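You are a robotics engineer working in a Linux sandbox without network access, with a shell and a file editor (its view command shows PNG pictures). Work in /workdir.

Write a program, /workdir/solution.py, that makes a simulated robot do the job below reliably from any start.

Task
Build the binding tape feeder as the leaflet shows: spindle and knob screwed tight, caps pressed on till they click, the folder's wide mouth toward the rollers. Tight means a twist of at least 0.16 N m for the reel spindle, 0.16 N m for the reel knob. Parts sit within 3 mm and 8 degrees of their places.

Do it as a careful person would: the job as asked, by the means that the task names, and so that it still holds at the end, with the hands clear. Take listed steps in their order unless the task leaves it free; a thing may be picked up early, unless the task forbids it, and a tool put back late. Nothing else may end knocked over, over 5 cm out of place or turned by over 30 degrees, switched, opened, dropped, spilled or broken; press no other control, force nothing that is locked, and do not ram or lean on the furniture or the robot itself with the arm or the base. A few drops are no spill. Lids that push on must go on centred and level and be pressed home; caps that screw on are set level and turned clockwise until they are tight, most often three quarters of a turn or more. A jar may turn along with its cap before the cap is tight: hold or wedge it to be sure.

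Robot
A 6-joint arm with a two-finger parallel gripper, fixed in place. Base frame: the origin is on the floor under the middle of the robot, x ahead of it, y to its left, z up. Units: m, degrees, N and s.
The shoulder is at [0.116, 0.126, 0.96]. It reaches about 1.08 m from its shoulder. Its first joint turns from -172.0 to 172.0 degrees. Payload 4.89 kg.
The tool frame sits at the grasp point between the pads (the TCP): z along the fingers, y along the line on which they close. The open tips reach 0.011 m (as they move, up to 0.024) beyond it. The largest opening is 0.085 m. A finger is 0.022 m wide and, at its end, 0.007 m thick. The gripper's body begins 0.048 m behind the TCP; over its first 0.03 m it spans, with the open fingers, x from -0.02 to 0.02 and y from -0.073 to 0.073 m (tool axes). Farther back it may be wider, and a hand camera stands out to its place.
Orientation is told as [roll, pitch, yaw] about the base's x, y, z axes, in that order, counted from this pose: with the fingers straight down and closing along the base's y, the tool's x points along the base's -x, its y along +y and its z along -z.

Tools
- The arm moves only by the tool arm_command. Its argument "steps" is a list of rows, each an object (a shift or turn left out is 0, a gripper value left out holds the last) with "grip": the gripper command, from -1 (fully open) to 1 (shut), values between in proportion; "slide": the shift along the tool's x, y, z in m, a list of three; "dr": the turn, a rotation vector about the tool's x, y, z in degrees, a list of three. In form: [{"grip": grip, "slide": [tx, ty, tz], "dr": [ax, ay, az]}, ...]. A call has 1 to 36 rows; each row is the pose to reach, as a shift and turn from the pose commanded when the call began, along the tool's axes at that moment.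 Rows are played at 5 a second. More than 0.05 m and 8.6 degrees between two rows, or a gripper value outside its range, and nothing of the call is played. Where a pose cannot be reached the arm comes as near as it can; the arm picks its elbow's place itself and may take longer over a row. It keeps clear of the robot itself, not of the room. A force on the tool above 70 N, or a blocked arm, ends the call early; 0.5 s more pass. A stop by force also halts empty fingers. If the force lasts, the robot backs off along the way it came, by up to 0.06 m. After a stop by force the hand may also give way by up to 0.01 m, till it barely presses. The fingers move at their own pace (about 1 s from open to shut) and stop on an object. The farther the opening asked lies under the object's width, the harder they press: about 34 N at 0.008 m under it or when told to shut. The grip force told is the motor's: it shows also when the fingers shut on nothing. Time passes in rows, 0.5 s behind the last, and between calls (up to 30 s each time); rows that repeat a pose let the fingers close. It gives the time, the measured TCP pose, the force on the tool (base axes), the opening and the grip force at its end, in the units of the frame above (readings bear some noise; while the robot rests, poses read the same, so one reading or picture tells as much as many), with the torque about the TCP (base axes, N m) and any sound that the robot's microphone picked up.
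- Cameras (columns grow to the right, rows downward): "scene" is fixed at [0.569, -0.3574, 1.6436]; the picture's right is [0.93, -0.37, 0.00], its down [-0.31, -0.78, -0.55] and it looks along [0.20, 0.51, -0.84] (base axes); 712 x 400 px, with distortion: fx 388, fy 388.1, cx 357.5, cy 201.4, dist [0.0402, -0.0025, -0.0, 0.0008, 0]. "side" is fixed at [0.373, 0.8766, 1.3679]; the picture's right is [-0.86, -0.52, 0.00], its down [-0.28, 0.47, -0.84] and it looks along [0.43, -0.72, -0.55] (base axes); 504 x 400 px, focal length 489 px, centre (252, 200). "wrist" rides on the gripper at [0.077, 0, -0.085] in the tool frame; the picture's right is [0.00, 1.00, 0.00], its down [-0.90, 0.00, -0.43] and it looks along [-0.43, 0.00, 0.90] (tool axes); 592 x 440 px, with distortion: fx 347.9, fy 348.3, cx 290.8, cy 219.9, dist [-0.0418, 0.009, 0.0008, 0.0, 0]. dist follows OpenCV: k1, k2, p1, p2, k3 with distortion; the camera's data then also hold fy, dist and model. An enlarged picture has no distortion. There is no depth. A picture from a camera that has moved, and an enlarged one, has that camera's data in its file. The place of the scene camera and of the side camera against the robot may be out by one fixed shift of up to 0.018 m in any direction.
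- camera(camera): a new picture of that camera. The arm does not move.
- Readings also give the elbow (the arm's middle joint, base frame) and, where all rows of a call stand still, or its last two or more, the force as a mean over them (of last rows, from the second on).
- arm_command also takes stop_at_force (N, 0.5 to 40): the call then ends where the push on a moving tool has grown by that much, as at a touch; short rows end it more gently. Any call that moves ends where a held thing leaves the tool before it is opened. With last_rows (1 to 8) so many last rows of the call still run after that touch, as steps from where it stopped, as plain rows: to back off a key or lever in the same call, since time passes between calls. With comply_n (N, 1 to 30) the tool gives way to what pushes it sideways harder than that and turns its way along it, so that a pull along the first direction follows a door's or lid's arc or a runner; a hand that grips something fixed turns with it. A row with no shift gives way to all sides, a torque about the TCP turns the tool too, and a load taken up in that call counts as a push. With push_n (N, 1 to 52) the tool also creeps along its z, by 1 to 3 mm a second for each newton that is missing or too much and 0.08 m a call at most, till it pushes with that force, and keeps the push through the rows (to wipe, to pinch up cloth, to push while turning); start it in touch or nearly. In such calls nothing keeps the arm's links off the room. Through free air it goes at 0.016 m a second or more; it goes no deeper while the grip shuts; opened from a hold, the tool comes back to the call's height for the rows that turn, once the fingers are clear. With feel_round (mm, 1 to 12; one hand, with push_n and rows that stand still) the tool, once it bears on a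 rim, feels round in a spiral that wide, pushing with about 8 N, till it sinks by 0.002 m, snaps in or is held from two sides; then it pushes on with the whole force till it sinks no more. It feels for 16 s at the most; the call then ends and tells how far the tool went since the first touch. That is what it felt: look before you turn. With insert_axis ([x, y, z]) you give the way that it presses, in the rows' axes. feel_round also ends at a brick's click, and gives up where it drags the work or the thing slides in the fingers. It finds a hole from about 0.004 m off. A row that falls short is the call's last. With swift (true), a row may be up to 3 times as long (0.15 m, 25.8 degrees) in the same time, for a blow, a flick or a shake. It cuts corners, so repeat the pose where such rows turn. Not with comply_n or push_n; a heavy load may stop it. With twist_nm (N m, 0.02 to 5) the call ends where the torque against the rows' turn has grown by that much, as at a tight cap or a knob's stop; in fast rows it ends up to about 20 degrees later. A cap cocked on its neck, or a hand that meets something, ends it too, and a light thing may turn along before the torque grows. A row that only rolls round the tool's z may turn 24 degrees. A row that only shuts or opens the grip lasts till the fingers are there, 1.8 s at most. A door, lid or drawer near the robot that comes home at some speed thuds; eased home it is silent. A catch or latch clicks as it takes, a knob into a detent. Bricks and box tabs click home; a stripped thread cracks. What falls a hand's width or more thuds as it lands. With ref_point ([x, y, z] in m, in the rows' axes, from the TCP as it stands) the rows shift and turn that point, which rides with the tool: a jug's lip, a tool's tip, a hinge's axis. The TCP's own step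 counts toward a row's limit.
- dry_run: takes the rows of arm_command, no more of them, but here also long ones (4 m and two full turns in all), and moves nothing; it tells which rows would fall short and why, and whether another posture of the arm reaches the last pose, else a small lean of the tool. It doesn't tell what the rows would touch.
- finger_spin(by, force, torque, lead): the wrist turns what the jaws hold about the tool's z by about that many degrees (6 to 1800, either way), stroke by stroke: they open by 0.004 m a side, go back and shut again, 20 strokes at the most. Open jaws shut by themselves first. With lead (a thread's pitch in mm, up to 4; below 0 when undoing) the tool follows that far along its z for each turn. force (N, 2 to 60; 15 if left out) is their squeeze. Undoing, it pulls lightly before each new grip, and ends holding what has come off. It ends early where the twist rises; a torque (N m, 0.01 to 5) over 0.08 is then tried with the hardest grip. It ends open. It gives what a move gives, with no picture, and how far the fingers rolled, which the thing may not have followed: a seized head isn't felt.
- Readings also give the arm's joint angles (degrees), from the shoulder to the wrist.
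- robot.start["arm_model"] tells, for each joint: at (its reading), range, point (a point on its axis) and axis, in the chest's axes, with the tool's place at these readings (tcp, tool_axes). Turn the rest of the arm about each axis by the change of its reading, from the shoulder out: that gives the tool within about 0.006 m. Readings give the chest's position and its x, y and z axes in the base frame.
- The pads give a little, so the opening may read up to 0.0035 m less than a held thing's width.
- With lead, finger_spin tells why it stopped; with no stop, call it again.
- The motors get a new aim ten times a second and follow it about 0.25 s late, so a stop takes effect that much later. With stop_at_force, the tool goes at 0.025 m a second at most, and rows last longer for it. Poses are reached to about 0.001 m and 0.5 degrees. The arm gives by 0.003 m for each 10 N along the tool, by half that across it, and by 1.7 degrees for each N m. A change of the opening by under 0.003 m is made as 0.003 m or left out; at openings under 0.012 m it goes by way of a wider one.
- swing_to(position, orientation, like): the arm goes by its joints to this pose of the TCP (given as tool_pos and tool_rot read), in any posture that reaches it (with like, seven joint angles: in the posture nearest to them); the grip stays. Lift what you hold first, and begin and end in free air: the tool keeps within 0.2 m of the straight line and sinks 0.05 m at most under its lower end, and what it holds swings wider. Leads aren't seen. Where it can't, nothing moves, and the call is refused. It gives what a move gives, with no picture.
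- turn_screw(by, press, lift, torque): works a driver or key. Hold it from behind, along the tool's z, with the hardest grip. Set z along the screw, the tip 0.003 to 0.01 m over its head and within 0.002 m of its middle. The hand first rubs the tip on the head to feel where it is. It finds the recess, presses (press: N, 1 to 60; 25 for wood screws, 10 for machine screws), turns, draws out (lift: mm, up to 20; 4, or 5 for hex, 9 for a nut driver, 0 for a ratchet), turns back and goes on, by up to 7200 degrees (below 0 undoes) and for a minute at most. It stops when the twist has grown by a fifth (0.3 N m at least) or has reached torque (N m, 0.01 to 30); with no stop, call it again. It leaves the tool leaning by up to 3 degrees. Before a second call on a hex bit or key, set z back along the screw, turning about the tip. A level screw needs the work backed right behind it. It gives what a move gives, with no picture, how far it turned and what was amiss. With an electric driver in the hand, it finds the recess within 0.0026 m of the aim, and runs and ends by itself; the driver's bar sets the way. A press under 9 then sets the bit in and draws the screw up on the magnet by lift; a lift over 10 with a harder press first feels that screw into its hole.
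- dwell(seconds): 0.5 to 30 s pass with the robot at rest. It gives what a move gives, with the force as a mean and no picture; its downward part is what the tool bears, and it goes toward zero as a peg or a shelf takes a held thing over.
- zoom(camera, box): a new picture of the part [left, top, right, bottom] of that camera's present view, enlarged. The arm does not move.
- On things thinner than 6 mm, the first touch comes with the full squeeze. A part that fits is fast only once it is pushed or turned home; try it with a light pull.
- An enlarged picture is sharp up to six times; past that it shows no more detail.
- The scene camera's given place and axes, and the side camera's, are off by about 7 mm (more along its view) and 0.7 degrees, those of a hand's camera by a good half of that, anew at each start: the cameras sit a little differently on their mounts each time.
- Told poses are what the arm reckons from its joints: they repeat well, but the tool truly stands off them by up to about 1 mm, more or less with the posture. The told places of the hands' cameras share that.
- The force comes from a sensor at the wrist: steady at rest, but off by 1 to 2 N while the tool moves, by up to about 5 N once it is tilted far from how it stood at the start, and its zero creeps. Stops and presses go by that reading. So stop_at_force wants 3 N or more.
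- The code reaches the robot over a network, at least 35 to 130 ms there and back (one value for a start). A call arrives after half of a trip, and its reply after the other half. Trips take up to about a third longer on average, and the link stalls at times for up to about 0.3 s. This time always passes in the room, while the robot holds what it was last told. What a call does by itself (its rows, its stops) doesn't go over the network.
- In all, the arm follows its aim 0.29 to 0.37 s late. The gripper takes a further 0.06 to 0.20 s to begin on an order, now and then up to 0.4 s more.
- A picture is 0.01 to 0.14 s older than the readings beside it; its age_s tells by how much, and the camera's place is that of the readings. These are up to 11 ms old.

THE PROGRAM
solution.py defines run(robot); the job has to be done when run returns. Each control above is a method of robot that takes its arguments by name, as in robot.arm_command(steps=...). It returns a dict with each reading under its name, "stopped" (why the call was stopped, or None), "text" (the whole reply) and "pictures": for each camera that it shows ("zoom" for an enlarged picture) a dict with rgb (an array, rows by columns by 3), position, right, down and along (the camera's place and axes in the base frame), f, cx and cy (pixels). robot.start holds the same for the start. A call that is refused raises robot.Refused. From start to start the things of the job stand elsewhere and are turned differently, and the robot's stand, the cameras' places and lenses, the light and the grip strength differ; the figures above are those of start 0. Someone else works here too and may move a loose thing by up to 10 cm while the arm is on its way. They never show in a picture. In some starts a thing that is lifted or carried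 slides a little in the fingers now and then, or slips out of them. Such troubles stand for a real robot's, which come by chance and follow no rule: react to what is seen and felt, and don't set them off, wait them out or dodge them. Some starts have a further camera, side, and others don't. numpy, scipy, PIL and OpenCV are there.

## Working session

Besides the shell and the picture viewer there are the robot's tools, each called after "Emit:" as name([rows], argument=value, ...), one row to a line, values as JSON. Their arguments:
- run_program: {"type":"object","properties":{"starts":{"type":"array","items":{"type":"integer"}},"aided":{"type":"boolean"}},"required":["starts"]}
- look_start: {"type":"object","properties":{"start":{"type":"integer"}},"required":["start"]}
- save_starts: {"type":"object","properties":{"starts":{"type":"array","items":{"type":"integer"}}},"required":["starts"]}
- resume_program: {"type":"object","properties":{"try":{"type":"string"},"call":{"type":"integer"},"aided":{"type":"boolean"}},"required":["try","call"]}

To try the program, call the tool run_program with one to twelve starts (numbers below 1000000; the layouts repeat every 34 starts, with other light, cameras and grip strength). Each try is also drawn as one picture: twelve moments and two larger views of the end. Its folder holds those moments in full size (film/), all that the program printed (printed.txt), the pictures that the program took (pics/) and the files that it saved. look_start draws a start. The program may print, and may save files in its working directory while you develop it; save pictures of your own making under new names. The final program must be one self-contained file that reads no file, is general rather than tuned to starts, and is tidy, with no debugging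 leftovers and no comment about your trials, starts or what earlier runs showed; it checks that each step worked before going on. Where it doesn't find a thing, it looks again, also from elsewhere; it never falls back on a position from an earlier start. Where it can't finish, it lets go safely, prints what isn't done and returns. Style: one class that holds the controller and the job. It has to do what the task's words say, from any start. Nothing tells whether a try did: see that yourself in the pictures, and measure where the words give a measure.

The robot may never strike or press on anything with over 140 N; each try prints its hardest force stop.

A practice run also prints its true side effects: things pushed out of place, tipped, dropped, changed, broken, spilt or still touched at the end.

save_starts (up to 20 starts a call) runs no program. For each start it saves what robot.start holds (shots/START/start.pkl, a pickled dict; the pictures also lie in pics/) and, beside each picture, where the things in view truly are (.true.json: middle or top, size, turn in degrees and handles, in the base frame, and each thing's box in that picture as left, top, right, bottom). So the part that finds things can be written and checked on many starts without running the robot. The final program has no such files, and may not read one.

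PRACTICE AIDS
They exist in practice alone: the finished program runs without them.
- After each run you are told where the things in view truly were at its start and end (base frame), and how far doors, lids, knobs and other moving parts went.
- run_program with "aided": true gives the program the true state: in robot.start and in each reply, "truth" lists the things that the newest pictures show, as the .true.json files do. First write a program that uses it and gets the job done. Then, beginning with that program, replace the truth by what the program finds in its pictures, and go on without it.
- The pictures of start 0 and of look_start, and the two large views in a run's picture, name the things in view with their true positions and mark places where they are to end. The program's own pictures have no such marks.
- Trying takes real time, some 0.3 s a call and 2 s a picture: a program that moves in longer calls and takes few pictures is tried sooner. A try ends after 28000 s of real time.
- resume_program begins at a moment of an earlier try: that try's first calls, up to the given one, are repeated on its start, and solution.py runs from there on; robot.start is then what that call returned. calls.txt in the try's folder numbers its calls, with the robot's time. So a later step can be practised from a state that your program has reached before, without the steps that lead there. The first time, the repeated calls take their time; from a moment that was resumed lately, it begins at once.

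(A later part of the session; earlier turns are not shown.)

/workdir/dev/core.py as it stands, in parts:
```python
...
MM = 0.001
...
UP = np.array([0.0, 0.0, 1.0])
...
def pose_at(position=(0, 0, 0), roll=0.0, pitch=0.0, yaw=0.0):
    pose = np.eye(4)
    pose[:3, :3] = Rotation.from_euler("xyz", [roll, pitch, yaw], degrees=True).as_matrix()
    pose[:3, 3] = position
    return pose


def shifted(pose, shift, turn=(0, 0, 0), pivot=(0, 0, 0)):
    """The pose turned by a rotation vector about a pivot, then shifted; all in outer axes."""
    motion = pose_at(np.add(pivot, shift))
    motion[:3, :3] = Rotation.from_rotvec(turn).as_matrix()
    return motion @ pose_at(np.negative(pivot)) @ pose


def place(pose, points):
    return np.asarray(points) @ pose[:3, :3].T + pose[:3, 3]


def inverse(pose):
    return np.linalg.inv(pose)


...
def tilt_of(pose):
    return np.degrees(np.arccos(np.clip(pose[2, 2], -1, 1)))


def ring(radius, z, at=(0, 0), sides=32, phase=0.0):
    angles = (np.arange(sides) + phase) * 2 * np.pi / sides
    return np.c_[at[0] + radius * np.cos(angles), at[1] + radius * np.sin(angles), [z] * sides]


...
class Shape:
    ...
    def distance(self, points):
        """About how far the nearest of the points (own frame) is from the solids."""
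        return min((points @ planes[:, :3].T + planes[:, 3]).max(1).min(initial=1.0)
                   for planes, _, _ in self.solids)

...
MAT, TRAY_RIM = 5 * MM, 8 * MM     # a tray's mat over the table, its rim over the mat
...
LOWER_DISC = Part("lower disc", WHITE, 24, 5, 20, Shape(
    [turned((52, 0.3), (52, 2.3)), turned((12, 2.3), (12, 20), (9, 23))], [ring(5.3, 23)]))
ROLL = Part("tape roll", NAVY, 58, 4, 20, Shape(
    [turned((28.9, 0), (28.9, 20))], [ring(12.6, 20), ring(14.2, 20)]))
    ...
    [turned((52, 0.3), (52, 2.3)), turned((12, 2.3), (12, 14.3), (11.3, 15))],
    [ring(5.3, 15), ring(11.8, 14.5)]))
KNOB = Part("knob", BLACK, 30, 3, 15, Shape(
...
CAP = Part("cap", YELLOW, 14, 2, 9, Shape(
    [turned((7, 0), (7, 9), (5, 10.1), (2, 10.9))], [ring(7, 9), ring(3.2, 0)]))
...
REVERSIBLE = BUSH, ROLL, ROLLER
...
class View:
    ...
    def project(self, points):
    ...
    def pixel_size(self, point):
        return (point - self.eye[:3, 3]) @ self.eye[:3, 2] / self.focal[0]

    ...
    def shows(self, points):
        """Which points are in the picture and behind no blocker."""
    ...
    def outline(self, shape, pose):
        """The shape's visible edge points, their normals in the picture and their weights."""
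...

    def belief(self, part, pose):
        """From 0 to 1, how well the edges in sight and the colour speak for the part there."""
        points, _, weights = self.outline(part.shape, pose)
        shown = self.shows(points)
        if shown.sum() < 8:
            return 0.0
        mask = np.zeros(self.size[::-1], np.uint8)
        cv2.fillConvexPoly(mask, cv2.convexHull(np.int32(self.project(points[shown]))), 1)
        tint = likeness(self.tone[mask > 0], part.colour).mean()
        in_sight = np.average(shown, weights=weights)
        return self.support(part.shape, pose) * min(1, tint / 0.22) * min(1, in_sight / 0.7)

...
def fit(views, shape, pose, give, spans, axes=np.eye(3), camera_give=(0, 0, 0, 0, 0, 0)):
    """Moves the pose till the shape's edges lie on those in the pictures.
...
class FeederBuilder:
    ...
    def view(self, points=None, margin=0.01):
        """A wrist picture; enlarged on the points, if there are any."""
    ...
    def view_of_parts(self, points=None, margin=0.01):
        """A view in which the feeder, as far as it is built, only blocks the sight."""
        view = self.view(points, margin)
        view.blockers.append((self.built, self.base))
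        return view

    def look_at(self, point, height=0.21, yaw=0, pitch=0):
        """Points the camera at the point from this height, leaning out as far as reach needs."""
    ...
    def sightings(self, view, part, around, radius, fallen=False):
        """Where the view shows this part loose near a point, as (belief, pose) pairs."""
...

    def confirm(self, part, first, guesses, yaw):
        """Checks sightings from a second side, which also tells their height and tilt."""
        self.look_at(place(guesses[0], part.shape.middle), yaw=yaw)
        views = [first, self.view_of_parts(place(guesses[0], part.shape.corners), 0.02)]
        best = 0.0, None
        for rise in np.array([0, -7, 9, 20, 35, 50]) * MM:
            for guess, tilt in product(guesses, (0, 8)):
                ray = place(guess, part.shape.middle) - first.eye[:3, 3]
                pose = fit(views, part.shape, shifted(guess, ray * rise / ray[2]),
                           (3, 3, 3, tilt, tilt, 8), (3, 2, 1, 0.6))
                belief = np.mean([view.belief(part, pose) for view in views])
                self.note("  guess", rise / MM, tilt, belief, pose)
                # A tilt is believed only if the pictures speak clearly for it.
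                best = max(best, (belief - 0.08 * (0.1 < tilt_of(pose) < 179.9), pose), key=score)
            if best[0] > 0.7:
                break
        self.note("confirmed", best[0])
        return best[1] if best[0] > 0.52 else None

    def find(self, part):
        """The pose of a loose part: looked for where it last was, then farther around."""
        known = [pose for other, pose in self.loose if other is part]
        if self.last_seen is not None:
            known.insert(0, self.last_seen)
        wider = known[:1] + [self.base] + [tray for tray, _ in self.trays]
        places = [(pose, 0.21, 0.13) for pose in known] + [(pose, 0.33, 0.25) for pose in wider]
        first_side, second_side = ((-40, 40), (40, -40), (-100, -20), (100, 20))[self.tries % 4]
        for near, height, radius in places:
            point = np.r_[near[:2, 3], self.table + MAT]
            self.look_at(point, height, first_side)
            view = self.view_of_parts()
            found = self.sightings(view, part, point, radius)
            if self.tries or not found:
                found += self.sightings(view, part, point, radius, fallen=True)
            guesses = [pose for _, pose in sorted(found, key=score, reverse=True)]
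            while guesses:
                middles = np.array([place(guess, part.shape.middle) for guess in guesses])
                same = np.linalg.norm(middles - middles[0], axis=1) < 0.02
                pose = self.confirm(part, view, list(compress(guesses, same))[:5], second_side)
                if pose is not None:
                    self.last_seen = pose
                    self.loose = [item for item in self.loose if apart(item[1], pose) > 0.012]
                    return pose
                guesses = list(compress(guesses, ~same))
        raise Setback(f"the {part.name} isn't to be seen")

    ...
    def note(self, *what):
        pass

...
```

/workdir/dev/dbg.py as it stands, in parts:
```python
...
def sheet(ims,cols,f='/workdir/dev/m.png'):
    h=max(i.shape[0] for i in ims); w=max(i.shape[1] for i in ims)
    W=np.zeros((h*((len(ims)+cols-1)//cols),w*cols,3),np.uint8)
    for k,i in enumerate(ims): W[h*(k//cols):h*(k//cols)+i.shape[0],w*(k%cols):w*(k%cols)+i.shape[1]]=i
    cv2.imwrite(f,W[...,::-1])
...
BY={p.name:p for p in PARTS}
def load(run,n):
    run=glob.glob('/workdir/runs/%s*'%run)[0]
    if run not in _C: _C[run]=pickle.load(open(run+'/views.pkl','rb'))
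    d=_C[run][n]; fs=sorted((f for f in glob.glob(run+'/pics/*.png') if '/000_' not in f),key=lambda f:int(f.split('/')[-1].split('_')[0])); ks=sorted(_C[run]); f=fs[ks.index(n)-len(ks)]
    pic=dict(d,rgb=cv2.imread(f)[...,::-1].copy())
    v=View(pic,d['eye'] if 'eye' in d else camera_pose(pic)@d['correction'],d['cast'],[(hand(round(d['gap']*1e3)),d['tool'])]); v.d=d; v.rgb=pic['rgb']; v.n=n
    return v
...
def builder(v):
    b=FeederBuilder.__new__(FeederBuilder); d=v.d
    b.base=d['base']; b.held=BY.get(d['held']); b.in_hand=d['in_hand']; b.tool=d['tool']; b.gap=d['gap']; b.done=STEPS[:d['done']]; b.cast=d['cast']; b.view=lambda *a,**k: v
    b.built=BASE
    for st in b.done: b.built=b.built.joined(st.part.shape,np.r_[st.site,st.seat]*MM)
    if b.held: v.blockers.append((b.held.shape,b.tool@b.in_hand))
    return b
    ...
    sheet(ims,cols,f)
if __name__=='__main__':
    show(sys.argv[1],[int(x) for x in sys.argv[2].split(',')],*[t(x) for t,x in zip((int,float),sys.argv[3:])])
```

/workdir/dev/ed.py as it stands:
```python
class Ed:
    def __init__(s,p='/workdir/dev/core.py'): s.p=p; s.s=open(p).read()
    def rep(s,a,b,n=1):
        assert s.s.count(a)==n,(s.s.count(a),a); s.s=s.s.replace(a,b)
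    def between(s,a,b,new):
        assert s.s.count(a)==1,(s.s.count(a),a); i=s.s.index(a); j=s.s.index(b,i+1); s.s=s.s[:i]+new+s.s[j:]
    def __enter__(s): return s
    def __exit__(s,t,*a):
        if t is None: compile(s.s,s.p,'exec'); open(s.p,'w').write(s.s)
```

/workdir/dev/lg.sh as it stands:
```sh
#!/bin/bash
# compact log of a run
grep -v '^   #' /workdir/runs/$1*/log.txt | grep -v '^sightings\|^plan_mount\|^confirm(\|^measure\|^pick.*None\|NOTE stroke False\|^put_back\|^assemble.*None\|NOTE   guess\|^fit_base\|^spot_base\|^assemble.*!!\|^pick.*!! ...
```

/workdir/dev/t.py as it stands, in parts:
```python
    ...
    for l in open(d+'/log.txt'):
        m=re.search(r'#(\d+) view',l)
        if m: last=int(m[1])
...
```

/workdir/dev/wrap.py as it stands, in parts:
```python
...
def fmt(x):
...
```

```bash
cd /workdir && cat > dev/crop.py <<'E'
"""crop.py RUN x,y,z(mm) n1,n2 [half mm] [cols] -> crops about a point"""
from dbg import *
run=sys.argv[1]; p=np.array([float(x) for x in sys.argv[2].split(',')])*MM; half=float(sys.argv[4]) if len(sys.argv)>4 else 15
ims=[]
for n in map(int,sys.argv[3].split(',')):
    v=load(run,n); u=v.project(p); h=half*MM/v.pixel_size(p)
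    M=np.array([[150/h,0,150-u[0]*150/h],[0,150/h,150-u[1]*150/h]])
    im=cv2.warpAffine((255*(v.rgb/255.)**.75).astype(np.uint8),M,(300,300),flags=cv2.INTER_CUBIC); cv2.putText(im,str(n),(5,20),0,.6,(255,0,0),2); ims.append(im)
sheet(ims,int(sys.argv[5]) if len(sys.argv)>5 else 4)
E
cd dev && python3 crop.py 020_start68 830.5,436,761 1065,1067,1072,1076,1105,1107,1183,1185 14 4
```

```text
(no output)
```

View /workdir/dev/m.png

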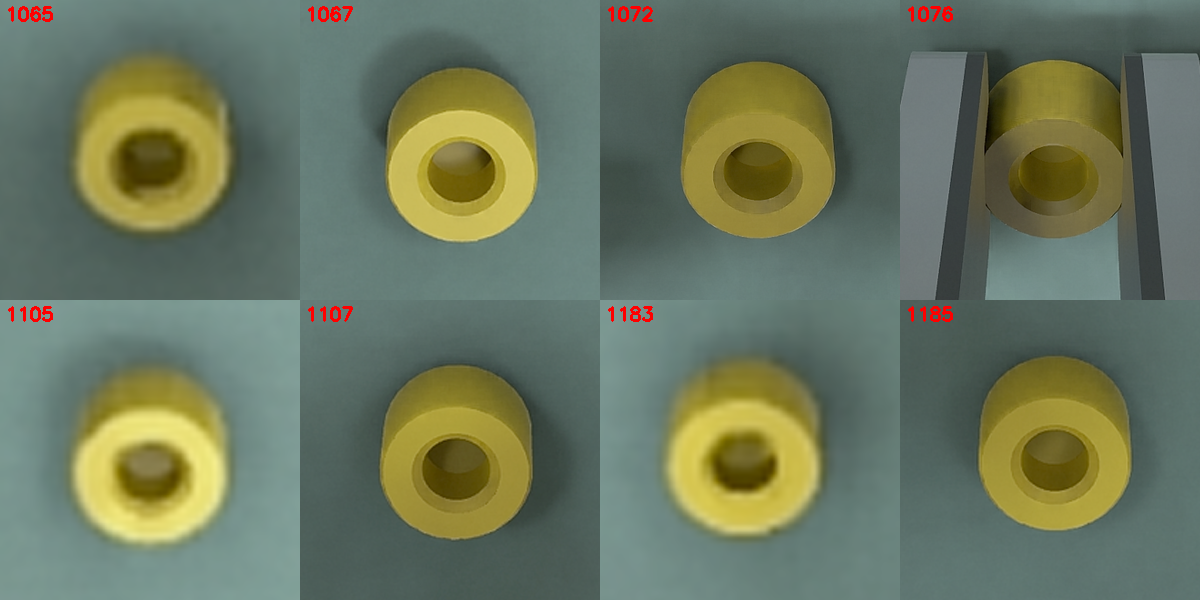

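```bash
cd /workdir && dev/lg.sh 020_start83 | tail -60 | cut -c1-160 | head -48; grep -n 'missed the bush' -B12 runs/020_start83/log.txt | head -30 | cut -c1-220
```

```text
survey() -> None  [8.5s]
on post 0.0218 [ 0.    0.05 -0.81] 0.163
confirmed 0.807
find(spindle) -> <[787.3   7.2 763.2] yaw-2.3>  [16.5s]
grasp -> <[787.3   7.2 792.9] yaw-140.0 up[ 0.  0. -1.]>  [0.1s]
in hand [-0.55  0.1  30.05] 0.904
hold 0.904 0.937 [0.02 0.07 0.  ]
lower True 6.13 [-0.45  0.32] (-0.5,-0.7,-2.6) None
stroke True -61.4 (-0.3,-0.6,0) (0.12,-0.09,-0.07) 0.0252 17.5 None
tight 0 [0.   0.07 0.11 0.14 0.16 0.18 0.19 0.21 0.25 0.26 0.26]
on post 0.902 [0.12 0.04 0.19] -0.716
confirmed 0.972
find(bush) -> <[682.7 -76.4 755.1] yaw0.6>  [0.5s]
grasp -> <[682.7 -76.4 780.5] yaw140.0 up[ 0.  0. -1.]>  [0.2s]
in hand [ 0.14  0.16 25.26] 0.992
DROPPED bush 0 <[713.5  -9.8 884.7] yaw152.1 up[-0.01  0.   -1.  ]>
PRINT Setback: DROP bush.
survey() -> None  [9.0s]
on post 0.00495 [-0.13 -0.   -2.95] -0.108
confirmed 0.948
find(bush) -> <[693.2 -49.2 754.5] yaw0.2>  [3.0s]
grasp -> <[693.2 -49.2 779.8] yaw180.0 up[ 0.  0. -1.]>  [0.1s]
PRINT Setback: the fingers missed the bush.
survey() -> None  [8.3s]
on post 0.00445 [-0.16 -0.01 -3.25] 0.0704
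confirmed 0.899
find(bush) -> <[694.  -51.7 755.6] yaw-0.7>  [2.7s]
grasp -> <[694.  -51.7 780.9] yaw180.0 up[ 0.  0. -1.]>  [0.2s]
PRINT Setback: the fingers missed the bush.
survey() -> None  [8.2s]
on post 0.00538 [-0.08 -0.   -3.37] 0.408
confirmed 0.934
find(bush) -> <[694.4 -54.2 754.4] yaw0.1>  [2.2s]
grasp -> <[694.4 -54.2 779.8] yaw170.0 up[ 0.  0. -1.]>  [0.1s]
PRINT Setback: the fingers missed the bush.
survey() -> None  [8.9s]
on post 0.0042 [-0.14  0.02 -3.02] -0.0755
confirmed 0.95
find(bush) -> <[695.6 -57.9 755.1] yaw0.3>  [3.6s]
grasp -> <[695.6 -57.9 780.5] yaw170.0 up[ 0.  0. -1.]>  [0.2s]
PRINT Setback: the fingers missed the bush.
survey() -> None  [8.0s]
on post 0.00481 [-0.11  0.05 -3.4 ] 0.134
confirmed 0.916
find(bush) -> <[695.8 -60.7 754.8] yaw1.0>  [3.2s]
grasp -> <[695.8 -60.7 780.1] yaw170.0 up[ 0.  0. -1.]>  [0.1s]
PRINT Setback: the fingers missed the bush.
survey() -> None  [8.6s]
377-confirm(bush,V170) -> <[693.2 -49.2 754.5] yaw0.2 up[0. 0. 1.]>  [0.4s]
378-find(bush) -> <[693.2 -49.2 754.5] yaw0.2 up[0. 0. 1.]>  [3.0s]
379-plan_grasp(bush,<[693.2 -49.2 754.5] yaw0.2 up[0. 0. 1.]>) -> <[693.2 -49.2 779.8] yaw180.0 up[ 0.  0. -1.]>  [0.1s]
380-   #173 t348 arm_c n2  pos[0.6791, -0.0317, 0.8842] rot[0.0, -0.1, -44.4] F[0.2, -0.6, 0.0] T[0.07, 0.02, -0.01] gap42.4/0  
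381-   #174 t350 arm_c n8  pos[0.6934, -0.0487, 0.881] rot[0.1, 0.0, 0.1] F[-0.7, -0.4, 0.4] T[0.06, -0.09, 0.0] gap42.4/0  
382-   #175 t354 arm_c n17 {'stop_at_force': 6} pos[0.6937, -0.0486, 0.7968] rot[0.1, 0.0, 0.0] F[-0.9, -0.9, 0.7] T[0.11, -0.12, -0.01] gap42.4/0  
383-   #176 t355 swing n0  pos[0.6934, -0.0498, 0.7968] rot[0.1, -0.1, 0.0] F[-0.1, -0.6, 0.6] T[0.07, -0.01, -0.01] gap42.9/0  
384-   #177 view f1424
385-measure(bush,<[693.2 -49.2 754.5] yaw0.2 up[0. 0. 1.]>) -> (1,<[693.3 -49.  754.5] yaw0.2 up[0. 0. 1.]>)  [0.1s]
386-   #178 t356 arm_c n1  pos[0.6934, -0.0497, 0.7968] rot[0.1, -0.1, 0.0] F[-0.4, -1.0, 0.5] T[0.12, -0.06, -0.01] gap42.9/0  
387-   #179 t358 arm_c n6 {'stop_at_force': 6} pos[0.6934, -0.0493, 0.7801] rot[0.1, 0.0, 0.0] F[-0.1, -0.5, 0.8] T[0.06, -0.03, 0.01] gap42.4/0  
388-   #180 t364 arm_c n2  pos[0.6932, -0.0493, 0.7804] rot[0.1, 0.0, -0.1] F[-1.5, 0.4, 2.7] T[0.11, 0.11, -0.1] gap27.6/37  
389:pick(bush,<[693.2 -49.2 754.5] yaw0.2 up[0. 0. 1.]>,<[693.2 -49.2 779.8] yaw180.0 up[ 0.  0. -1.]>) !! the fingers missed the bush
390:assemble(bush(-52, 0)) !! the fingers missed the bush
391:PRINT Setback: the fingers missed the bush.
--
453-confirm(bush,V197) -> <[694.  -51.7 755.6] yaw-0.7 up[0. 0. 1.]>  [0.5s]
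454-find(bush) -> <[694.  -51.7 755.6] yaw-0.7 up[0. 0. 1.]>  [2.7s]
455-plan_grasp(bush,<[694.  -51.7 755.6] yaw-0.7 up[0. 0. 1.]>) -> <[694.  -51.7 780.9] yaw180.0 up[ 0.  0. -1.]>  [0.2s]
456-   #200 t406 arm_c n2  pos[0.6744, -0.0402, 0.8846] rot[0.1, -0.2, -24.5] F[0.3, -0.6, -0.2] T[0.07, 0.04, -0.01] gap42.1/0  
457-   #201 t408 arm_c n5  pos[0.6939, -0.0519, 0.8812] rot[0.2, -0.1, 0.1] F[0.0, -0.8, 0.4] T[0.1, 0.0, -0.01] gap42.1/0  
458-   #202 t412 arm_c n17 {'stop_at_force': 6} pos[0.6944, -0.0518, 0.7975] rot[0.2, -0.1, 0.0] F[0.1, -0.9, 0.4] T[0.12, 0.0, 0.0] gap42.1/0  
459-   #203 t413 swing n0  pos[0.6944, -0.0518, 0.7978] rot[0.2, -0.1, 0.0] F[0.1, -1.0, 0.7] T[0.12, 0.0, 0.0] gap42.1/0  
460-   #204 view f1423
461-measure(bush,<[694.  -51.7 755.6] yaw-0.7 up[0. 0. 1.]>) -> (1,<[694.2 -51.8 755.6] yaw-0.7 up[0. 0. 1.]>)  [0.1s]
462-   #205 t414 arm_c n1  pos[0.6944, -0.0518, 0.7977] rot[0.2, -0.1, 0.0] F[-0.1, -0.9, 0.8] T[0.12, -0.04, 0.0] gap42.1/0  
463-   #206 t416 arm_c n6 {'stop_at_force': 6} pos[0.6941, -0.0517, 0.7809] rot[0.2, -0.1, 0.0] F[-0.4, -0.7, 0.6] T[0.1, -0.06, -0.01] gap42.1/0  
464-   #207 t422 arm_c n2  pos[0.6939, -0.0517, 0.7814] rot[0.1, -0.1, 0.0] F[0.1, -1.1, 0.3] T[0.08, -0.05, -0.03] gap27.6/37  
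465:pick(bush,<[694.  -51.7 755.6] yaw-0.7 up[0. 0. 1.]>,<[694.  -51.7 780.9] yaw180.0 up[ 0.  0. -1.]>) !! the fingers missed the bush
466:assemble(bush(-52, 0)) !! the fingers missed the bush
```

```bash
cd /workdir/dev && grep 'view f' ../runs/020_start83/log.txt | sed -n 18,50p | tr -d '\n' | sed 's/ \+/ /g'; python3 crop.py 020_start83 693,-49,758 170,172,177,204 60 4
```

```text
 #50 view f348 #52 view f570 #53 view f1169 #55 view f348 #57 view f1172 #62 view f1130 #66 view f672 #69 view f519 #70 view f674 #138 view f476 #139 view f1088 #141 view f348 #143 view f1580 #148 view f1427 #152 view f1278 #159 view f348 #161 view f348 #163 view f348 #165 view f348 #167 view f702 #168 view f1677 #170 view f348 #172 view f1574 #177 view f1424 #185 view f348 #187 view f348 #189 view f348 #191 view f348 #193 view f560 #194 view f1677 #197 view f348 #199 view f1582 #204 view f1423
```

View /workdir/dev/m.png

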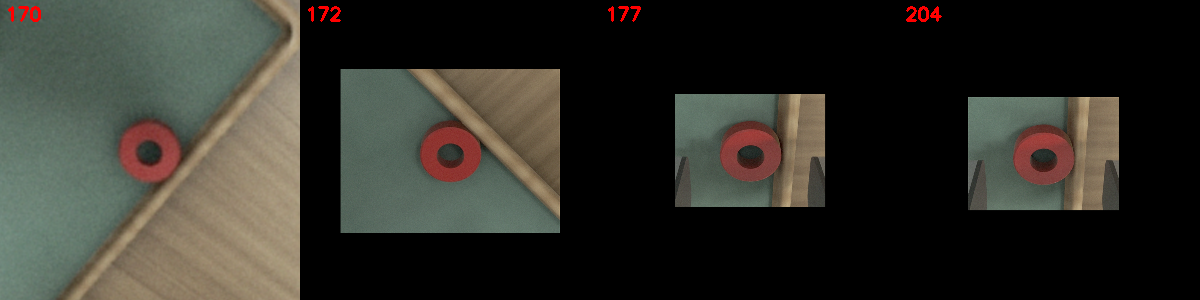

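```bash
cd /workdir; dev/lg.sh 020_start70 | tail -42 | cut -c1-150; echo; dev/lg.sh 020_start76 | tail -75 | grep -v 'lower\|survey\|on post' | cut -c1-130 | head -36
```

```text
survey() -> None  [5.7s]
on post 0.00954 [-0.05  0.07  4.6 ] 0.0362
confirmed 0.211
confirmed 0.238
confirmed 0.407
confirmed 0.213
confirmed 0.204
find(knob) !! the knob isn't to be seen
PRINT Setback: the knob isn't to be seen.
survey() -> None  [5.7s]
on post 0.0197 [-0.04  0.    5.13] 0.709
confirmed 0.783
find(knob) -> <[856.3 158.6 763.7] yaw81.3 up[0.01 0.1  1.  ]>  [11.8s]
rescue -> None  [13.6s]
PRINT Setback: there is no way to get at the knob.
survey() -> None  [6.5s]
on post 0.0101 [-0.09  0.02  5.47] 1.05
confirmed 0.712
find(knob) -> <[855.5 158.8 763.4] yaw12.9 up[0.14 0.08 0.99]>  [12.3s]
rescue -> None  [12.6s]
PRINT Setback: there is no way to get at the knob.
survey() -> None  [4.9s]
on post 0.0162 [-0.04  0.08  4.56] 0.91
confirmed 0.611
find(knob) -> <[862.6 157.7 767.3] yaw162.2 up[-0.9   0.21  0.37]>  [9.2s]
rescue -> None  [5.5s]
PRINT Setback: there is no way to get at the knob.
survey() -> None  [5.4s]
on post 0.0091 [-0.14  0.09  5.65] 0.117
confirmed 0.205
confirmed 0.223
confirmed 0.434
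confirmed 0.227
find(knob) !! the knob isn't to be seen
PRINT Setback: the knob isn't to be seen.
survey() -> None  [5.0s]
on post 0.0132 [-0.   -0.1   4.69] -0.061
confirmed 0.789
find(knob) -> <[856.7 158.7 763. ] yaw94.7 up[-0.03  0.12  0.99]>  [9.8s]
rescue -> None  [14.1s]
PRINT Setback: there is no way to get at the knob.
PRINT Not fitted: knob, roller, roller, cap, cap, folder.

DROPPED cap 45 <[929.  171.1 888.4] yaw-179.8 up[ 0.71  0.   -0.7 ]>
PRINT Setback: DROP cap.
confirmed 0.844
find(cap) -> <[949.3 170.9 767.3] yaw-22.9 up[ 0.17 -0.01  0.99]>  [20.1s]
rescue -> <[952.6 171.3 794.2] yaw146.8 up[ 0.12 -0.18 -0.98]>  [7.5s]
PRINT Setback: the cap is no longer where it was.
confirmed 0.928
find(cap) -> <[950.4 171.  767.3] yaw-2.8>  [7.8s]
grasp -> <[949.2 172.4 794.4] yaw130.0 up[ 0.06 -0.07 -1.  ]>  [0.2s]
PRINT Setback: the cap is no longer where it was.
confirmed 0.953
find(cap) -> <[950.5 171.2 767.7] yaw-0.0>  [19.5s]
grasp -> <[949.3 172.6 794.8] yaw130.0 up[ 0.06 -0.07 -1.  ]>  [0.2s]
PRINT Setback: the cap is no longer where it was.
confirmed 0.865
find(cap) -> <[950.8 171.1 766.8] yaw-60.5 up[ 0.01 -0.03  1.  ]>  [12.7s]
rescue -> <[954.4 167.9 793.4] yaw143.4 up[ 0.06 -0.03 -1.  ]>  [9.3s]
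in hand [ 5.6   0.47 26.65] 0.494
plan_set_down() -> <[ 894.8 -140.1  783.4] yaw165.0 up[ 0.08 -0.02 -1.  ]>  [0.2s]
set down <[ 894.8 -140.1  783.4] yaw165.0 up[ 0.08 -0.02 -1.  ]> 0.276
confirmed 0.93
find(cap) -> <[ 891.4 -139.1  758.3] yaw-0.2>  [11.9s]
grasp -> <[ 891.4 -139.1  784.5] yaw160.0 up[ 0.  0. -1.]>  [0.1s]
in hand [ 0.13  0.33 26.19] 1
hold 1 1 [0.06 0.1  0.  ]
PRINT Setback: the cap doesn't go down on its post.
plan_set_down() -> <[ 891.8 -139.1  782.5] yaw165.0 up[ 0.  0. -1.]>  [0.3s]
set down <[ 891.8 -139.1  782.5] yaw165.0 up[ 0.  0. -1.]> 0.1
confirmed 0.965
find(cap) -> <[ 890.7 -138.9  758.4] yaw2.4>  [13.6s]
grasp -> <[ 890.7 -138.9  784.7] yaw160.0 up[ 0.  0. -1.]>  [0.1s]
in hand [ 0.03  0.28 26.66] 1
hold 1 1 [0.05 0.11 0.  ]
PRINT Setback: the cap doesn't go down on its post.
plan_set_down() -> <[ 893.9 -137.7  783. ] yaw165.0 up[ 0.  0. -1.]>  [0.2s]
set down <[ 893.9 -137.7  783. ] yaw165.0 up[ 0.  0. -1.]> 0.3
```

```bash
cd /workdir/dev && grep -n 'DROPPED knob' -A400 ../runs/020_start70/log.txt | grep 'view f\|^[0-9]*-find\|PRINT\|confirm(\|rescue\|grasp' | cut -c1-130 | sed 's/^[0-9]*-//' | awk '/view/{printf "%s ", $1; next}{print}' | head -24;  grep -n 'no longer where' -B3 ../runs/020_start76/log.txt | grep 'view\|measure' | tail -8 | cut -c1-200
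```

```text
PRINT Setback: DROP knob.
#443 #445 #447 #449 #451 #452 #454 #456 confirm(knob,V454) -> <[855.6 159.3 765. ] yaw-49.4 up[-0.05 -0.07  1.  ]>  [3.0s]
find(knob) -> <[855.6 159.3 765. ] yaw-49.4 up[-0.05 -0.07  1.  ]>  [8.7s]
plan_rescue(knob,<[855.6 159.3 765. ] yaw-49.4 up[-0.05 -0.07  1.  ]>) -> <[849.1 149.1 790.4] yaw-122.6 up[ 0.31  0.48 -0.82
#461 PRINT Setback: the fingers met something on their way to the knob.
#468 #470 #472 #474 #476 #477 #480 #482 #484 confirm(knob,V482) -> None  [0.4s]
#486 #488 confirm(knob,V486) -> None  [1.3s]
#490 #492 confirm(knob,V490) -> None  [1.4s]
#494 #496 confirm(knob,V494) -> None  [2.5s]
#498 confirm(knob,V494) -> None  [0.4s]
find(knob) !! the knob isn't to be seen
PRINT Setback: the knob isn't to be seen.
#502 #504 #506 #508 #510 #511 #514 #516 confirm(knob,V514) -> <[856.3 158.6 763.7] yaw81.3 up[0.01 0.1  1.  ]>  [0.6s]
find(knob) -> <[856.3 158.6 763.7] yaw81.3 up[0.01 0.1  1.  ]>  [11.8s]
plan_rescue(knob,<[856.3 158.6 763.7] yaw81.3 up[0.01 0.1  1.  ]>) -> None  [13.6s]
PRINT Setback: there is no way to get at the knob.
#520 #522 #524 #526 711-   #325 view f827
712-measure(tape roll,<[821.4 502.5 756. ] yaw-0.6 up[0. 0. 1.]>) -> (0.0768,<[822.2 502.9 756. ] yaw-0.6 up[0. 0. 1.]>)  [0.1s]
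1868-   #864 view f1736
1869-measure(cap,<[949.3 170.9 767.3] yaw-22.9 up[ 0.17 -0.01  0.99]>) -> (0.391,<[949.3 171.2 767.3] yaw-22.9 up[ 0.17 -0.01  0.99]>)  [0.1s]
1931-   #890 view f1734
1932-measure(cap,<[950.4 171.  767.3] yaw-2.8 up[0. 0. 1.]>) -> (0.296,<[950.9 170.6 767.3] yaw-2.8 up[0. 0. 1.]>)  [0.1s]
1991-   #913 view f1735
1992-measure(cap,<[950.5 171.2 767.7] yaw-0.0 up[0. 0. 1.]>) -> (0.283,<[950.3 170.2 767.7] yaw-0.0 up[0. 0. 1.]>)  [0.1s]
```

```bash
cd /workdir/dev && python3 crop.py 020_start70 856,159,772 454,456,514,516 70 4 && cp m.png m1.png && python3 crop.py 020_start76 950,171,772 864,890,913 20 4 && python3 -c "
import cv2,numpy as np
a=cv2.imread('m1.png');b=cv2.imread('m.png');cv2.imwrite('m.png',np.vstack([a,b]))"
```

```text
(no output)
```

View /workdir/dev/m.png

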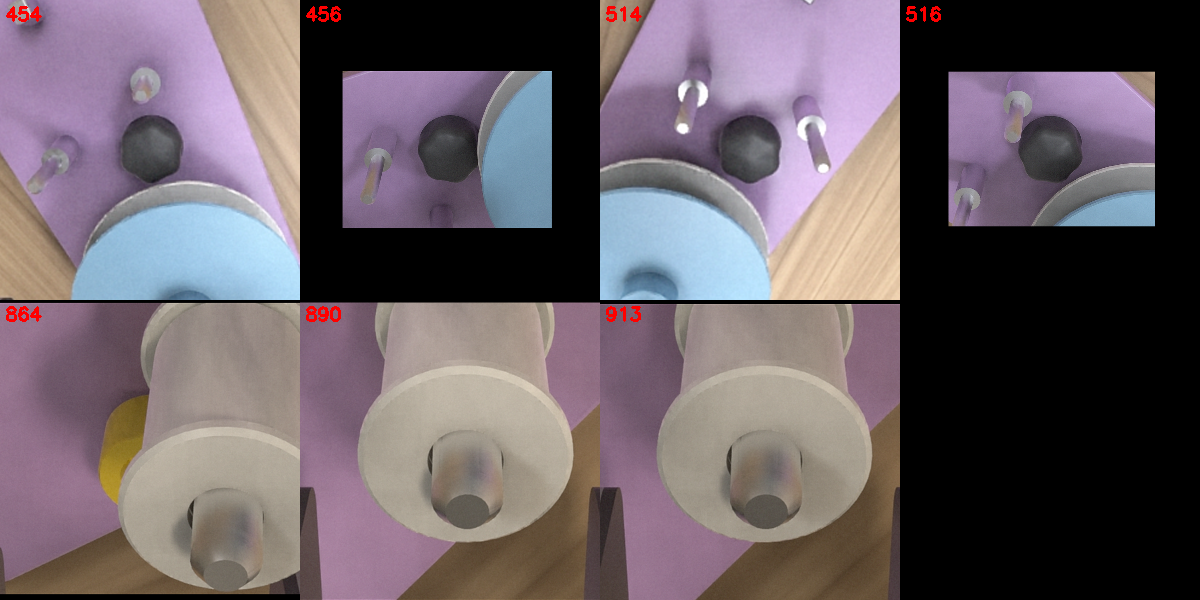

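```bash
cd /workdir/dev && grep -n 'DROPPED upper' -A520 ../runs/020_start68/log.txt | grep 'view f\|^[0-9]*-find\|PRINT\|rescue\|grasp\|confirmed\|DROPP' | cut -c1-170 | sed 's/^[0-9]*-//' | awk '/view/{printf "%s ", $1; next}{print}' | sed 's/plan_rescue([^>]*>)/rescue/' | head -36
```

```text
800:NOTE DROPPED upper disc 0 <[873.6 309.6 887.3] yaw-164.8 up[-0. -0. -1.]>
PRINT Setback: DROP upper disc.
#381 #383 #385 #387 #389 #390 #392 #394 NOTE confirmed 0.836
find(upper disc) -> <[868.6 362.7 762.1] yaw178.8 up[-0.01 -0.09 -1.  ]>  [23.3s]
rescue -> None  [6.0s]
PRINT Setback: there is no way to get at the upper disc.
#398 #400 #402 #404 #406 #407 #409 #411 NOTE confirmed 0.894
find(upper disc) -> <[868.8 363.  762.1] yaw179.7 up[-0.01 -0.09 -1.  ]>  [17.6s]
rescue -> None  [6.2s]
PRINT Setback: there is no way to get at the upper disc.
#415 #417 #419 #421 #423 #424 #427 #429 NOTE confirmed 0.865
find(upper disc) -> <[868.5 363.1 761.4] yaw179.3 up[-0.   -0.09 -1.  ]>  [18.8s]
rescue -> None  [5.3s]
PRINT Setback: there is no way to get at the upper disc.
#433 #435 #437 #439 #441 #442 #444 #446 NOTE confirmed 0.862
find(upper disc) -> <[868.7 363.  762. ] yaw178.9 up[-0.01 -0.09 -1.  ]>  [21.5s]
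rescue -> None  [6.8s]
PRINT Setback: there is no way to get at the upper disc.
#450 #452 #454 #456 #458 #459 #461 #463 NOTE confirmed 0.891
find(upper disc) -> <[868.7 362.8 759.2] yaw35.8 up[0.   0.09 1.  ]>  [20.7s]
rescue -> <[868.8 365.1 783.2] yaw-121.7 up[-0.   -0.09 -1.  ]>  [0.2s]
#468 #472 #480 #482 NOTE confirmed 0.914
find(upper disc) -> <[831.1 435.5 754.5] yaw-0.4 up[0. 0. 1.]>  [16.6s]
plan_grasp(upper disc,<[831.1 435.5 754.5] yaw-0.4 up[0. 0. 1.]>) -> <[831.1 435.5 782.4] yaw-160.0 up[ 0.  0. -1.]>  [0.1s]
#487 #491 #494 #495 #502 #503 #505 #507 NOTE confirmed 0.807
find(knob) -> <[ 866.3 -112.5  755.1] yaw-5.5 up[0. 0. 1.]>  [0.6s]
plan_grasp(knob,<[ 866.3 -112.5  755.1] yaw-5.5 up[0. 0. 1.]>) -> <[ 866.3 -112.5  781.5] yaw160.0 up[ 0.  0. -1.]>  [0.1s]
#512 #516 NOTE DROPPED knob 45 <[872.5   3.3 888.2] yaw-152.8 up[ 0.63  0.33 -0.71]>
PRINT Setback: DROP knob.
#525 #527 #529 #531 #533 #534 #536 #538 NOTE confirmed 0.663
find(knob) -> <[821.7 102.9 763.5] yaw-85.7 up[-0.96  0.29 -0.04]>  [10.2s]
rescue -> <[804.  108.3 774.4] yaw-17.0 up[ 0.75 -0.23 -0.61]>  [0.4s]
#544 #548 
```

```bash
cd /workdir/dev && cp core.py core_021.py && cat > e1.py <<'E'
from ed import Ed
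with Ed() as e:
    e.rep('''    def belief(self, part, pose):
''','''    def edge_length(self, shape, pose):
        """How much edge the shape has in sight, in metres across the line of sight."""
        points, _, weights = self.outline(shape, pose)
        return weights[self.shows(points)].sum() * self.pixel_size(pose[:3, 3]) / (0.1 * MM)

    def belief(self, part, pose):
''')
    e.rep('''[ring(5.3, 23)]))''','''
    [ring(5.3, 23), ring(5.3, 0)]))''')
    e.rep(''', 
    [ring(5.3, 23)''',''',
    [ring(5.3, 23)''')
    e.rep('''[ring(5.3, 15), ring(11.8, 14.5)]))''','''[ring(5.3, 15), ring(11.8, 14.5), ring(5.3, 0)]))''')
    e.between('''    def confirm(self, part, first, guesses, yaw):''','''    def find(self, part):''','''    def weigh(self, views, part, guess, tilt):
        """Fits a guess to the views; returns the evidence for it, the belief in it and the pose.

        The evidence is the length of edge that is borne out, less the length that isn't.
        """
        pose = fit(views, part.shape, guess, (3, 3, 3, tilt, tilt, 8), (3, 2, 1, 0.6))
        body = place(inverse(self.base) @ pose, np.vstack([part.shape.points, part.shape.middle]))
        belief = np.mean([view.belief(part, pose) for view in views])
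        # A tilt is believed only if the pictures speak clearly for it.
        belief -= 0.08 * (0.1 < tilt_of(pose) < 179.9) + (self.built.distance(body) < -2.5 * MM)
        length = sum(view.edge_length(part.shape, pose) for view in views)
        self.note("  guess", tilt, belief, length / MM, (belief - 0.52) * length / MM, pose)
        return (belief - 0.52) * length, belief, pose

    def confirm(self, part, first, guesses, yaw):
        """Checks sightings from a second side, which also tells their height and tilt."""
        self.look_at(place(guesses[0], part.shape.middle), yaw=yaw)
        views = [first, self.view_of_parts(place(guesses[0], part.shape.corners), 0.02)]
        fits = []
        for rise in np.array([0, -7, 9, 20, 35, 50]) * MM:
            for guess, tilt in product(guesses, (0, 8)):
                ray = place(guess, part.shape.middle) - first.eye[:3, 3]
                fits.append(self.weigh(views, part, shifted(guess, ray * rise / ray[2]), tilt))
            _, belief, pose = max(fits, key=score)
            if belief > 0.7:
                break
        if part not in REVERSIBLE:
            for height, tilt in product((2.6, 9, 14) * np.array(MM), (0, 8)):
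                fits.append(self.weigh(views, part, pose @ pose_at(height * UP, pitch=180), tilt))
        evidence, belief, pose = max(fits, key=score)
        self.note("confirmed", belief)
        return pose if evidence > 0 else None

''')
E
python3 e1.py && cat > replay.py <<'E'
"""replay.py part RUN... : re-run confirm on logged views"""
from dbg import *
import re,wrap
from multiprocessing import Pool
def cases(run,parts):
    out=[]; last=None
    for l in open(glob.glob('/workdir/runs/%s*'%run)[0]+'/log.txt'):
        m=re.match(r'   #(\d+) view',l)
        if m: last=int(m[1])
        m=re.match(r'confirm\((.*),V(\d+)\) -> <\[(.*?)\] (.*)>',l)
        if m and (parts==['all'] or m[1] in parts): out.append((run,m[1],int(m[2]),last,np.array(m[3].split(),float)*MM,m[4]))
    return out
def do(c):
    run,name,n1,n2,pos,rest=c; part=BY[name]
    a,z=load(run,n1),load(run,n2); b=builder(z); b.tries=1; a.blockers.append((b.built,b.base))
    b.trays=[(pose_at((*pos[:2],b.table+MAT)),np.array([.3,.3]))]; b.look_at=lambda *a,**k:None
    notes=[]; b.note=lambda *a: notes.append(a)
    p=np.r_[pos[:2],b.table+MAT]
    f=b.sightings(a,part,p,0.05)
    if '020' in run or '022' in run or not f: f+=b.sightings(a,part,p,0.05,True)
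    g=[q for _,q in sorted(f,key=score,reverse=True)]
    if not g: return '%s %s %d no sighting'%(run,name,n1)
    mid=np.array([place(q,part.shape.middle) for q in g]); same=np.linalg.norm(mid-mid[0],axis=1)<.02
    r=b.confirm(part,a,list(compress(g,same))[:5],0)
    G=[n for n in notes if n[0]=='  guess']; best=max(G,key=lambda n:n[4])
    opp=max([n[4] for n in G if n[5][:3,2]@best[5][:3,2]<-.5]+[-999])
    return '%s %s %d was z%.1f %s now %s bel %.2f ev %.0f opp %.0f'%(run[-8:],name,n1,pos[2]*1e3,rest[rest.index('up'):],wrap.fmt(r),best[2],best[4],opp)
if __name__=='__main__':
    C=[c for run in sys.argv[2:] for d in sorted(glob.glob('/workdir/runs/%s*'%run)) for c in cases(d.split('/')[-1],sys.argv[1].split(','))]
    with Pool(8) as P:
        for s in P.imap(do,C): print(re.sub(r' yaw[-.\d]*','',s))
E
nproc; time OMP_NUM_THREADS=1 python3 replay.py "cap,knob" 019 020_start68 020_start76 2>&1 | cut -c1-150
```

```text
2
_start36 knob 254 was z755.4 up[0. 0. 1.] now <[881.2 -92.5 756. ] up[0. 0. 1.]> bel 0.81 ev 57 opp 32
_start36 cap 398 was z755.4 up[0. 0. 1.] now <[ 780.1 -226.9  755.4] up[0. 0. 1.]> bel 0.94 ev 96 opp 41
_start36 cap 424 was z754.8 up[0. 0. 1.] now <[ 780.7 -171.9  754.8] up[0. 0. 1.]> bel 0.93 ev 94 opp 41
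_start36 cap 447 was z755.4 up[-0.03  0.01  1.  ] now <[ 822.9 -144.2  755.4] up[0. 0. 1.]> bel 0.97 ev 102 opp 47
_start36 cap 466 was z755.4 up[ 0.   -0.05  1.  ] now <[820.9 426.9 755.3] up[0. 0. 1.]> bel 0.92 ev 92 opp 44
_start36 cap 485 was z755.1 up[ 0.   -0.06  1.  ] now <[821.5 427.2 755. ] up[0. 0. 1.]> bel 0.98 ev 105 opp 55
_start36 cap 505 was z755.2 up[0. 0. 1.] now <[821.1 426.7 755.2] up[0. 0. 1.]> bel 0.97 ev 104 opp 54
_start38 knob 203 was z756.9 up[0. 0. 1.] now <[ 933.4 -149.9  757.4] up[0. 0. 1.]> bel 0.78 ev 53 opp 42
_start38 cap 336 was z758.1 up[0. 0. 1.] now <[ 834.5 -231.6  758.1] up[0. 0. 1.]> bel 0.93 ev 94 opp 33
_start38 cap 362 was z756.8 up[0. 0. 1.] now <[ 835.2 -286.7  756.8] up[0. 0. 1.]> bel 0.91 ev 88 opp 31
_start40 knob 216 was z754.6 up[0. 0. 1.] now <[ 919.3 -203.7  755.1] up[0. 0. 1.]> bel 0.79 ev 54 opp 38
_start40 cap 382 was z754.8 up[0. 0. 1.] now <[ 822.9 -288.2  754.8] up[0. 0. 1.]> bel 0.92 ev 92 opp 36
_start40 cap 408 was z754.6 up[0. 0. 1.] now <[ 825.6 -343.2  754.6] up[0. 0. 1.]> bel 0.92 ev 91 opp 37
_start41 knob 240 was z755.7 up[0. 0. 1.] now <[921.5 -86.7 756.5] up[0. 0. 1.]> bel 0.77 ev 50 opp 28
_start41 cap 404 was z755.8 up[0. 0. 1.] now <[ 822.2 -222.3  755.8] up[0. 0. 1.]> bel 0.94 ev 96 opp 40
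_start41 cap 430 was z756.5 up[0. 0. 1.] now <[ 821.7 -167.4  756.5] up[0. 0. 1.]> bel 0.90 ev 87 opp 34
_start42 knob 268 was z755.4 up[0. 0. 1.] now <[934.  -41.9 755.9] up[0. 0. 1.]> bel 0.85 ev 67 opp 35
_start42 cap 418 was z756.3 up[0. 0. 1.] now <[ 833.6 -121.8  756.3] up[0. 0. 1.]> bel 0.92 ev 92 opp 35
_start42 cap 444 was z755.6 up[0. 0. 1.] now <[ 833.4 -176.6  755.6] up[0. 0. 1.]> bel 0.94 ev 96 opp 40
_start51 knob 207 was z754.3 up[0. 0. 1.] now <[774.8  13.5 755. ] up[0. 0. 1.]> bel 0.78 ev 52 opp 24
_start51 cap 336 was z755.5 up[0. 0. 1.] now <[680.8 -74.3 755.5] up[0. 0. 1.]> bel 0.91 ev 91 opp 34
_start51 cap 362 was z756.0 up[0. 0. 1.] now <[ 685.1 -129.   756. ] up[0. 0. 1.]> bel 0.89 ev 85 opp 29
_start68 knob 505 was z755.1 up[0. 0. 1.] now <[ 866.3 -112.5  755.1] up[0. 0. 1.]> bel 0.81 ev 58 opp 36
_start68 knob 536 was z763.5 up[-0.96  0.29 -0.04] now <[806.9 107.7 763.4] up[ 0.94 -0.33  0.03]> bel 0.70 ev 35 opp 28
_start68 knob 557 was z770.8 up[-0.    0.03 -1.  ] now <[826.3 435.1 770.7] up[ 0.01  0.01 -1.  ]> bel 0.89 ev 85 opp 60
_start68 knob 577 was z768.8 up[-0.27  0.96 -0.  ] now <[835.9 428.4 768.8] up[-0.27  0.96 -0.  ]> bel 0.78 ev 51 opp 44
_start68 knob 597 was z754.8 up[0. 0. 1.] now <[831.4 435.7 754.8] up[0. 0. 1.]> bel 0.85 ev 66 opp 39
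_start68 cap 837 was z754.8 up[0. 0. 1.] now <[ 766.5 -247.9  754.9] up[-0.01  0.03  1.  ]> bel 0.87 ev 80 opp 26
_start68 cap 868 was z754.1 up[-0.17  0.15  0.97] now <[ 768.7 -193.8  754.3] up[-0.24  0.11  0.96]> bel 0.87 ev 78 opp 20
_start68 cap 888 was z754.1 up[-0.03  0.    1.  ] now <[831.  437.9 754.2] up[-0.02 -0.04  1.  ]> bel 0.89 ev 84 opp 33
_start68 cap 907 was z754.2 up[0. 0. 1.] now <[830.4 436.5 754.2] up[0. 0. 1.]> bel 0.96 ev 102 opp 48
_start68 cap 933 was z754.7 up[0. 0. 1.] now <[794.2 -97.9 754.7] up[0. 0. 1.]> bel 0.94 ev 97 opp 44
_start68 cap 963 was z748.7 up[-0.25 -0.05  0.97] now <[861.   34.2 748.4] up[0. 0. 1.]> bel 0.76 ev 55 opp 9
_start68 cap 981 was z820.7 up[-0.3  -0.08  0.95] now <[874.2 127.2 830.5] up[0. 0. 1.]> bel 0.53 ev 3 opp -24
_start68 cap 1013 was z816.7 up[0. 0. 1.] now <[872.6 124.4 816.9] up[0. 0. 1.]> bel 0.62 ev 20 opp -49
_start68 cap 1044 was z756.5 up[-0.83 -0.56 -0.09] now <[864.9  37.5 756.6] up[-0.82 -0.56 -0.1 ]> bel 0.73 ev 37 opp 28
_start68 cap 1065 was z757.0 up[0. 0. 1.] now <[829.5 436.5 757. ] up[0. 0. 1.]> bel 0.98 ev 106 opp 84
_start68 cap 1105 was z756.5 up[-0.01 -0.02  1.  ] now <[830.7 436.5 756.4] up[0.02 0.01 1.  ]> bel 0.92 ev 91 opp 70
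_start68 cap 1124 was z756.2 up[ 0.01 -0.02  1.  ] now <[831.3 435.8 756.2] up[-0.01 -0.01  1.  ]> bel 0.91 ev 90 opp 69
_start68 cap 1143 was z756.4 up[0. 0. 1.] now <[830.8 435.6 756.4] up[0. 0. 1.]> bel 0.97 ev 104 opp 81
_start68 cap 1183 was z756.5 up[0. 0. 1.] now <[829.7 436.3 756.5] up[0. 0. 1.]> bel 1.00 ev 111 opp 82
_start68 cap 1224 was z756.5 up[0. 0. 1.] now <[831.1 435.2 756.5] up[0. 0. 1.]> bel 0.99 ev 108 opp 81
_start76 knob 445 was z757.5 up[0. 0. 1.] now <[934.8 -82.3 757.5] up[0. 0. 1.]> bel 0.84 ev 64 opp 35
_start76 knob 476 was z815.7 up[0. 0. 1.] now <[907.2 242.9 815.6] up[0. 0. 1.]> bel 0.76 ev 49 opp 27
_start76 cap 687 was z756.3 up[0. 0. 1.] now <[ 834.5 -178.   756.4] up[-0.05  0.04  1.  ]> bel 0.87 ev 81 opp 29
_start76 cap 719 was z756.7 up[-0.28  0.08  0.96] now <[ 835.4 -122.7  756.8] up[-0.09  0.02  1.  ]> bel 0.85 ev 77 opp 22
_start76 cap 739 was z756.3 up[-0.07 -0.    1.  ] now <[ 893.  -137.3  756.3] up[-0.04  0.01  1.  ]> bel 0.84 ev 74 opp 25
_start76 cap 759 was z756.2 up[0. 0. 1.] now <[ 894.1 -139.3  756.1] up[-0.09 -0.01  1.  ]> bel 0.85 ev 76 opp 25
_start76 cap 786 was z756.3 up[-0.31  0.27  0.91] now <[851.7  -8.2 763.3] up[-0.08  0.99 -0.08]> bel 0.77 ev 42 opp 41
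_start76 cap 803 was z762.3 up[-0.08  1.   -0.03] now <[851.5   1.  762.2] up[ 0.1  -1.    0.01]> bel 0.75 ev 39 opp 36
_start76 cap 824 was z758.4 up[0. 0. 1.] now <[ 892.5 -140.3  758.4] up[0. 0. 1.]> bel 0.98 ev 104 opp 82
_start76 cap 857 was z767.3 up[ 0.17 -0.01  0.99] now <[950.7 170.7 767.2] up[0. 0. 1.]> bel 0.88 ev 74 opp 56
_start76 cap 882 was z767.3 up[0. 0. 1.] now <[950.4 171.  767.3] up[0. 0. 1.]> bel 0.94 ev 96 opp 73
_start76 cap 906 was z767.7 up[0. 0. 1.] now <[950.5 171.2 767.7] up[0. 0. 1.]> bel 0.95 ev 86 opp 66
_start76 cap 929 was z766.8 up[ 0.01 -0.03  1.  ] now <[950.8 171.  766.9] up[ 0.   -0.02  1.  ]> bel 0.88 ev 72 opp 49
_start76 cap 948 was z758.3 up[0. 0. 1.] now <[ 891.4 -139.1  758.3] up[0. 0. 1.]> bel 0.93 ev 94 opp 74
_start76 cap 990 was z758.4 up[0. 0. 1.] now <[ 890.7 -138.9  758.4] up[0. 0. 1.]> bel 0.97 ev 102 opp 81
_start76 cap 1031 was z758.8 up[ 0.04 -0.01  1.  ] now <[ 893.8 -136.1  758.8] up[ 0.04 -0.01  1.  ]> bel 0.91 ev 89 opp 67
_start76 cap 1051 was z758.8 up[0. 0. 1.] now <[ 893.  -137.2  758.8] up[0. 0. 1.]> bel 1.00 ev 110 opp 83
real	1m23.511s
user	2m40.905s
sys	0m1.622s
```

```bash
cd /workdir/dev && cat > t1.py <<'E'
from dbg import *
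import wrap
def crop(v,p,half,items,S=400):
    u=v.project(p); h=half*MM/v.pixel_size(p); k=S/2/h
    M=np.array([[k,0,S/2-u[0]*k],[0,k,S/2-u[1]*k]])
    im=cv2.warpAffine((255*(v.rgb/255.)**.75).astype(np.uint8),M,(S,S),flags=cv2.INTER_CUBIC); cv2.putText(im,str(v.n),(5,20),0,.6,(255,0,0),2)
    for shape,pose in items:
        P,n,w=v.outline(shape,pose)
        for q in v.project(P): cv2.circle(im,tuple(int(x*8) for x in M@np.r_[q,1]),10,(0,255,255),-1,cv2.LINE_AA,3)
    return im
if __name__=='__main__':
    ims=[]
    for run,ns,p,flip in (('020_start76',(759,761),(894.1,-139.3,756.2),0),('020_start68',(868,870),(768.7,-193.8,754.3),0),('020_start68',(1065,1067),(829.5,436.5,766),1)):
        vs=[load(run,n) for n in ns]
        pose=fit(vs,CAP.shape,pose_at(np.array(p)*MM,pitch=180*flip),(3,3,3,0,0,0),(3,2,1,.6))
        print(wrap.fmt(pose),[v.belief(CAP,pose) for v in vs])
        ims+=[crop(v,place(pose,CAP.shape.middle),12,[(CAP.shape,pose)]) for v in vs]
    sheet(ims[::2]+ims[1::2],3)
E
python3 t1.py
```

```text
<[ 893.4 -139.4  756.2] yaw0.0 up[0. 0. 1.]> [np.float64(0.8433722820507648), np.float64(1.0)]
<[ 766.5 -192.7  754.9] yaw0.0 up[0. 0. 1.]> [np.float64(0.8337805637465758), np.float64(1.0)]
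<[829.5 436.4 765.9] yaw180.0 up[ 0.  0. -1.]> [np.float64(0.9574340002173862), np.float64(1.0)]
```

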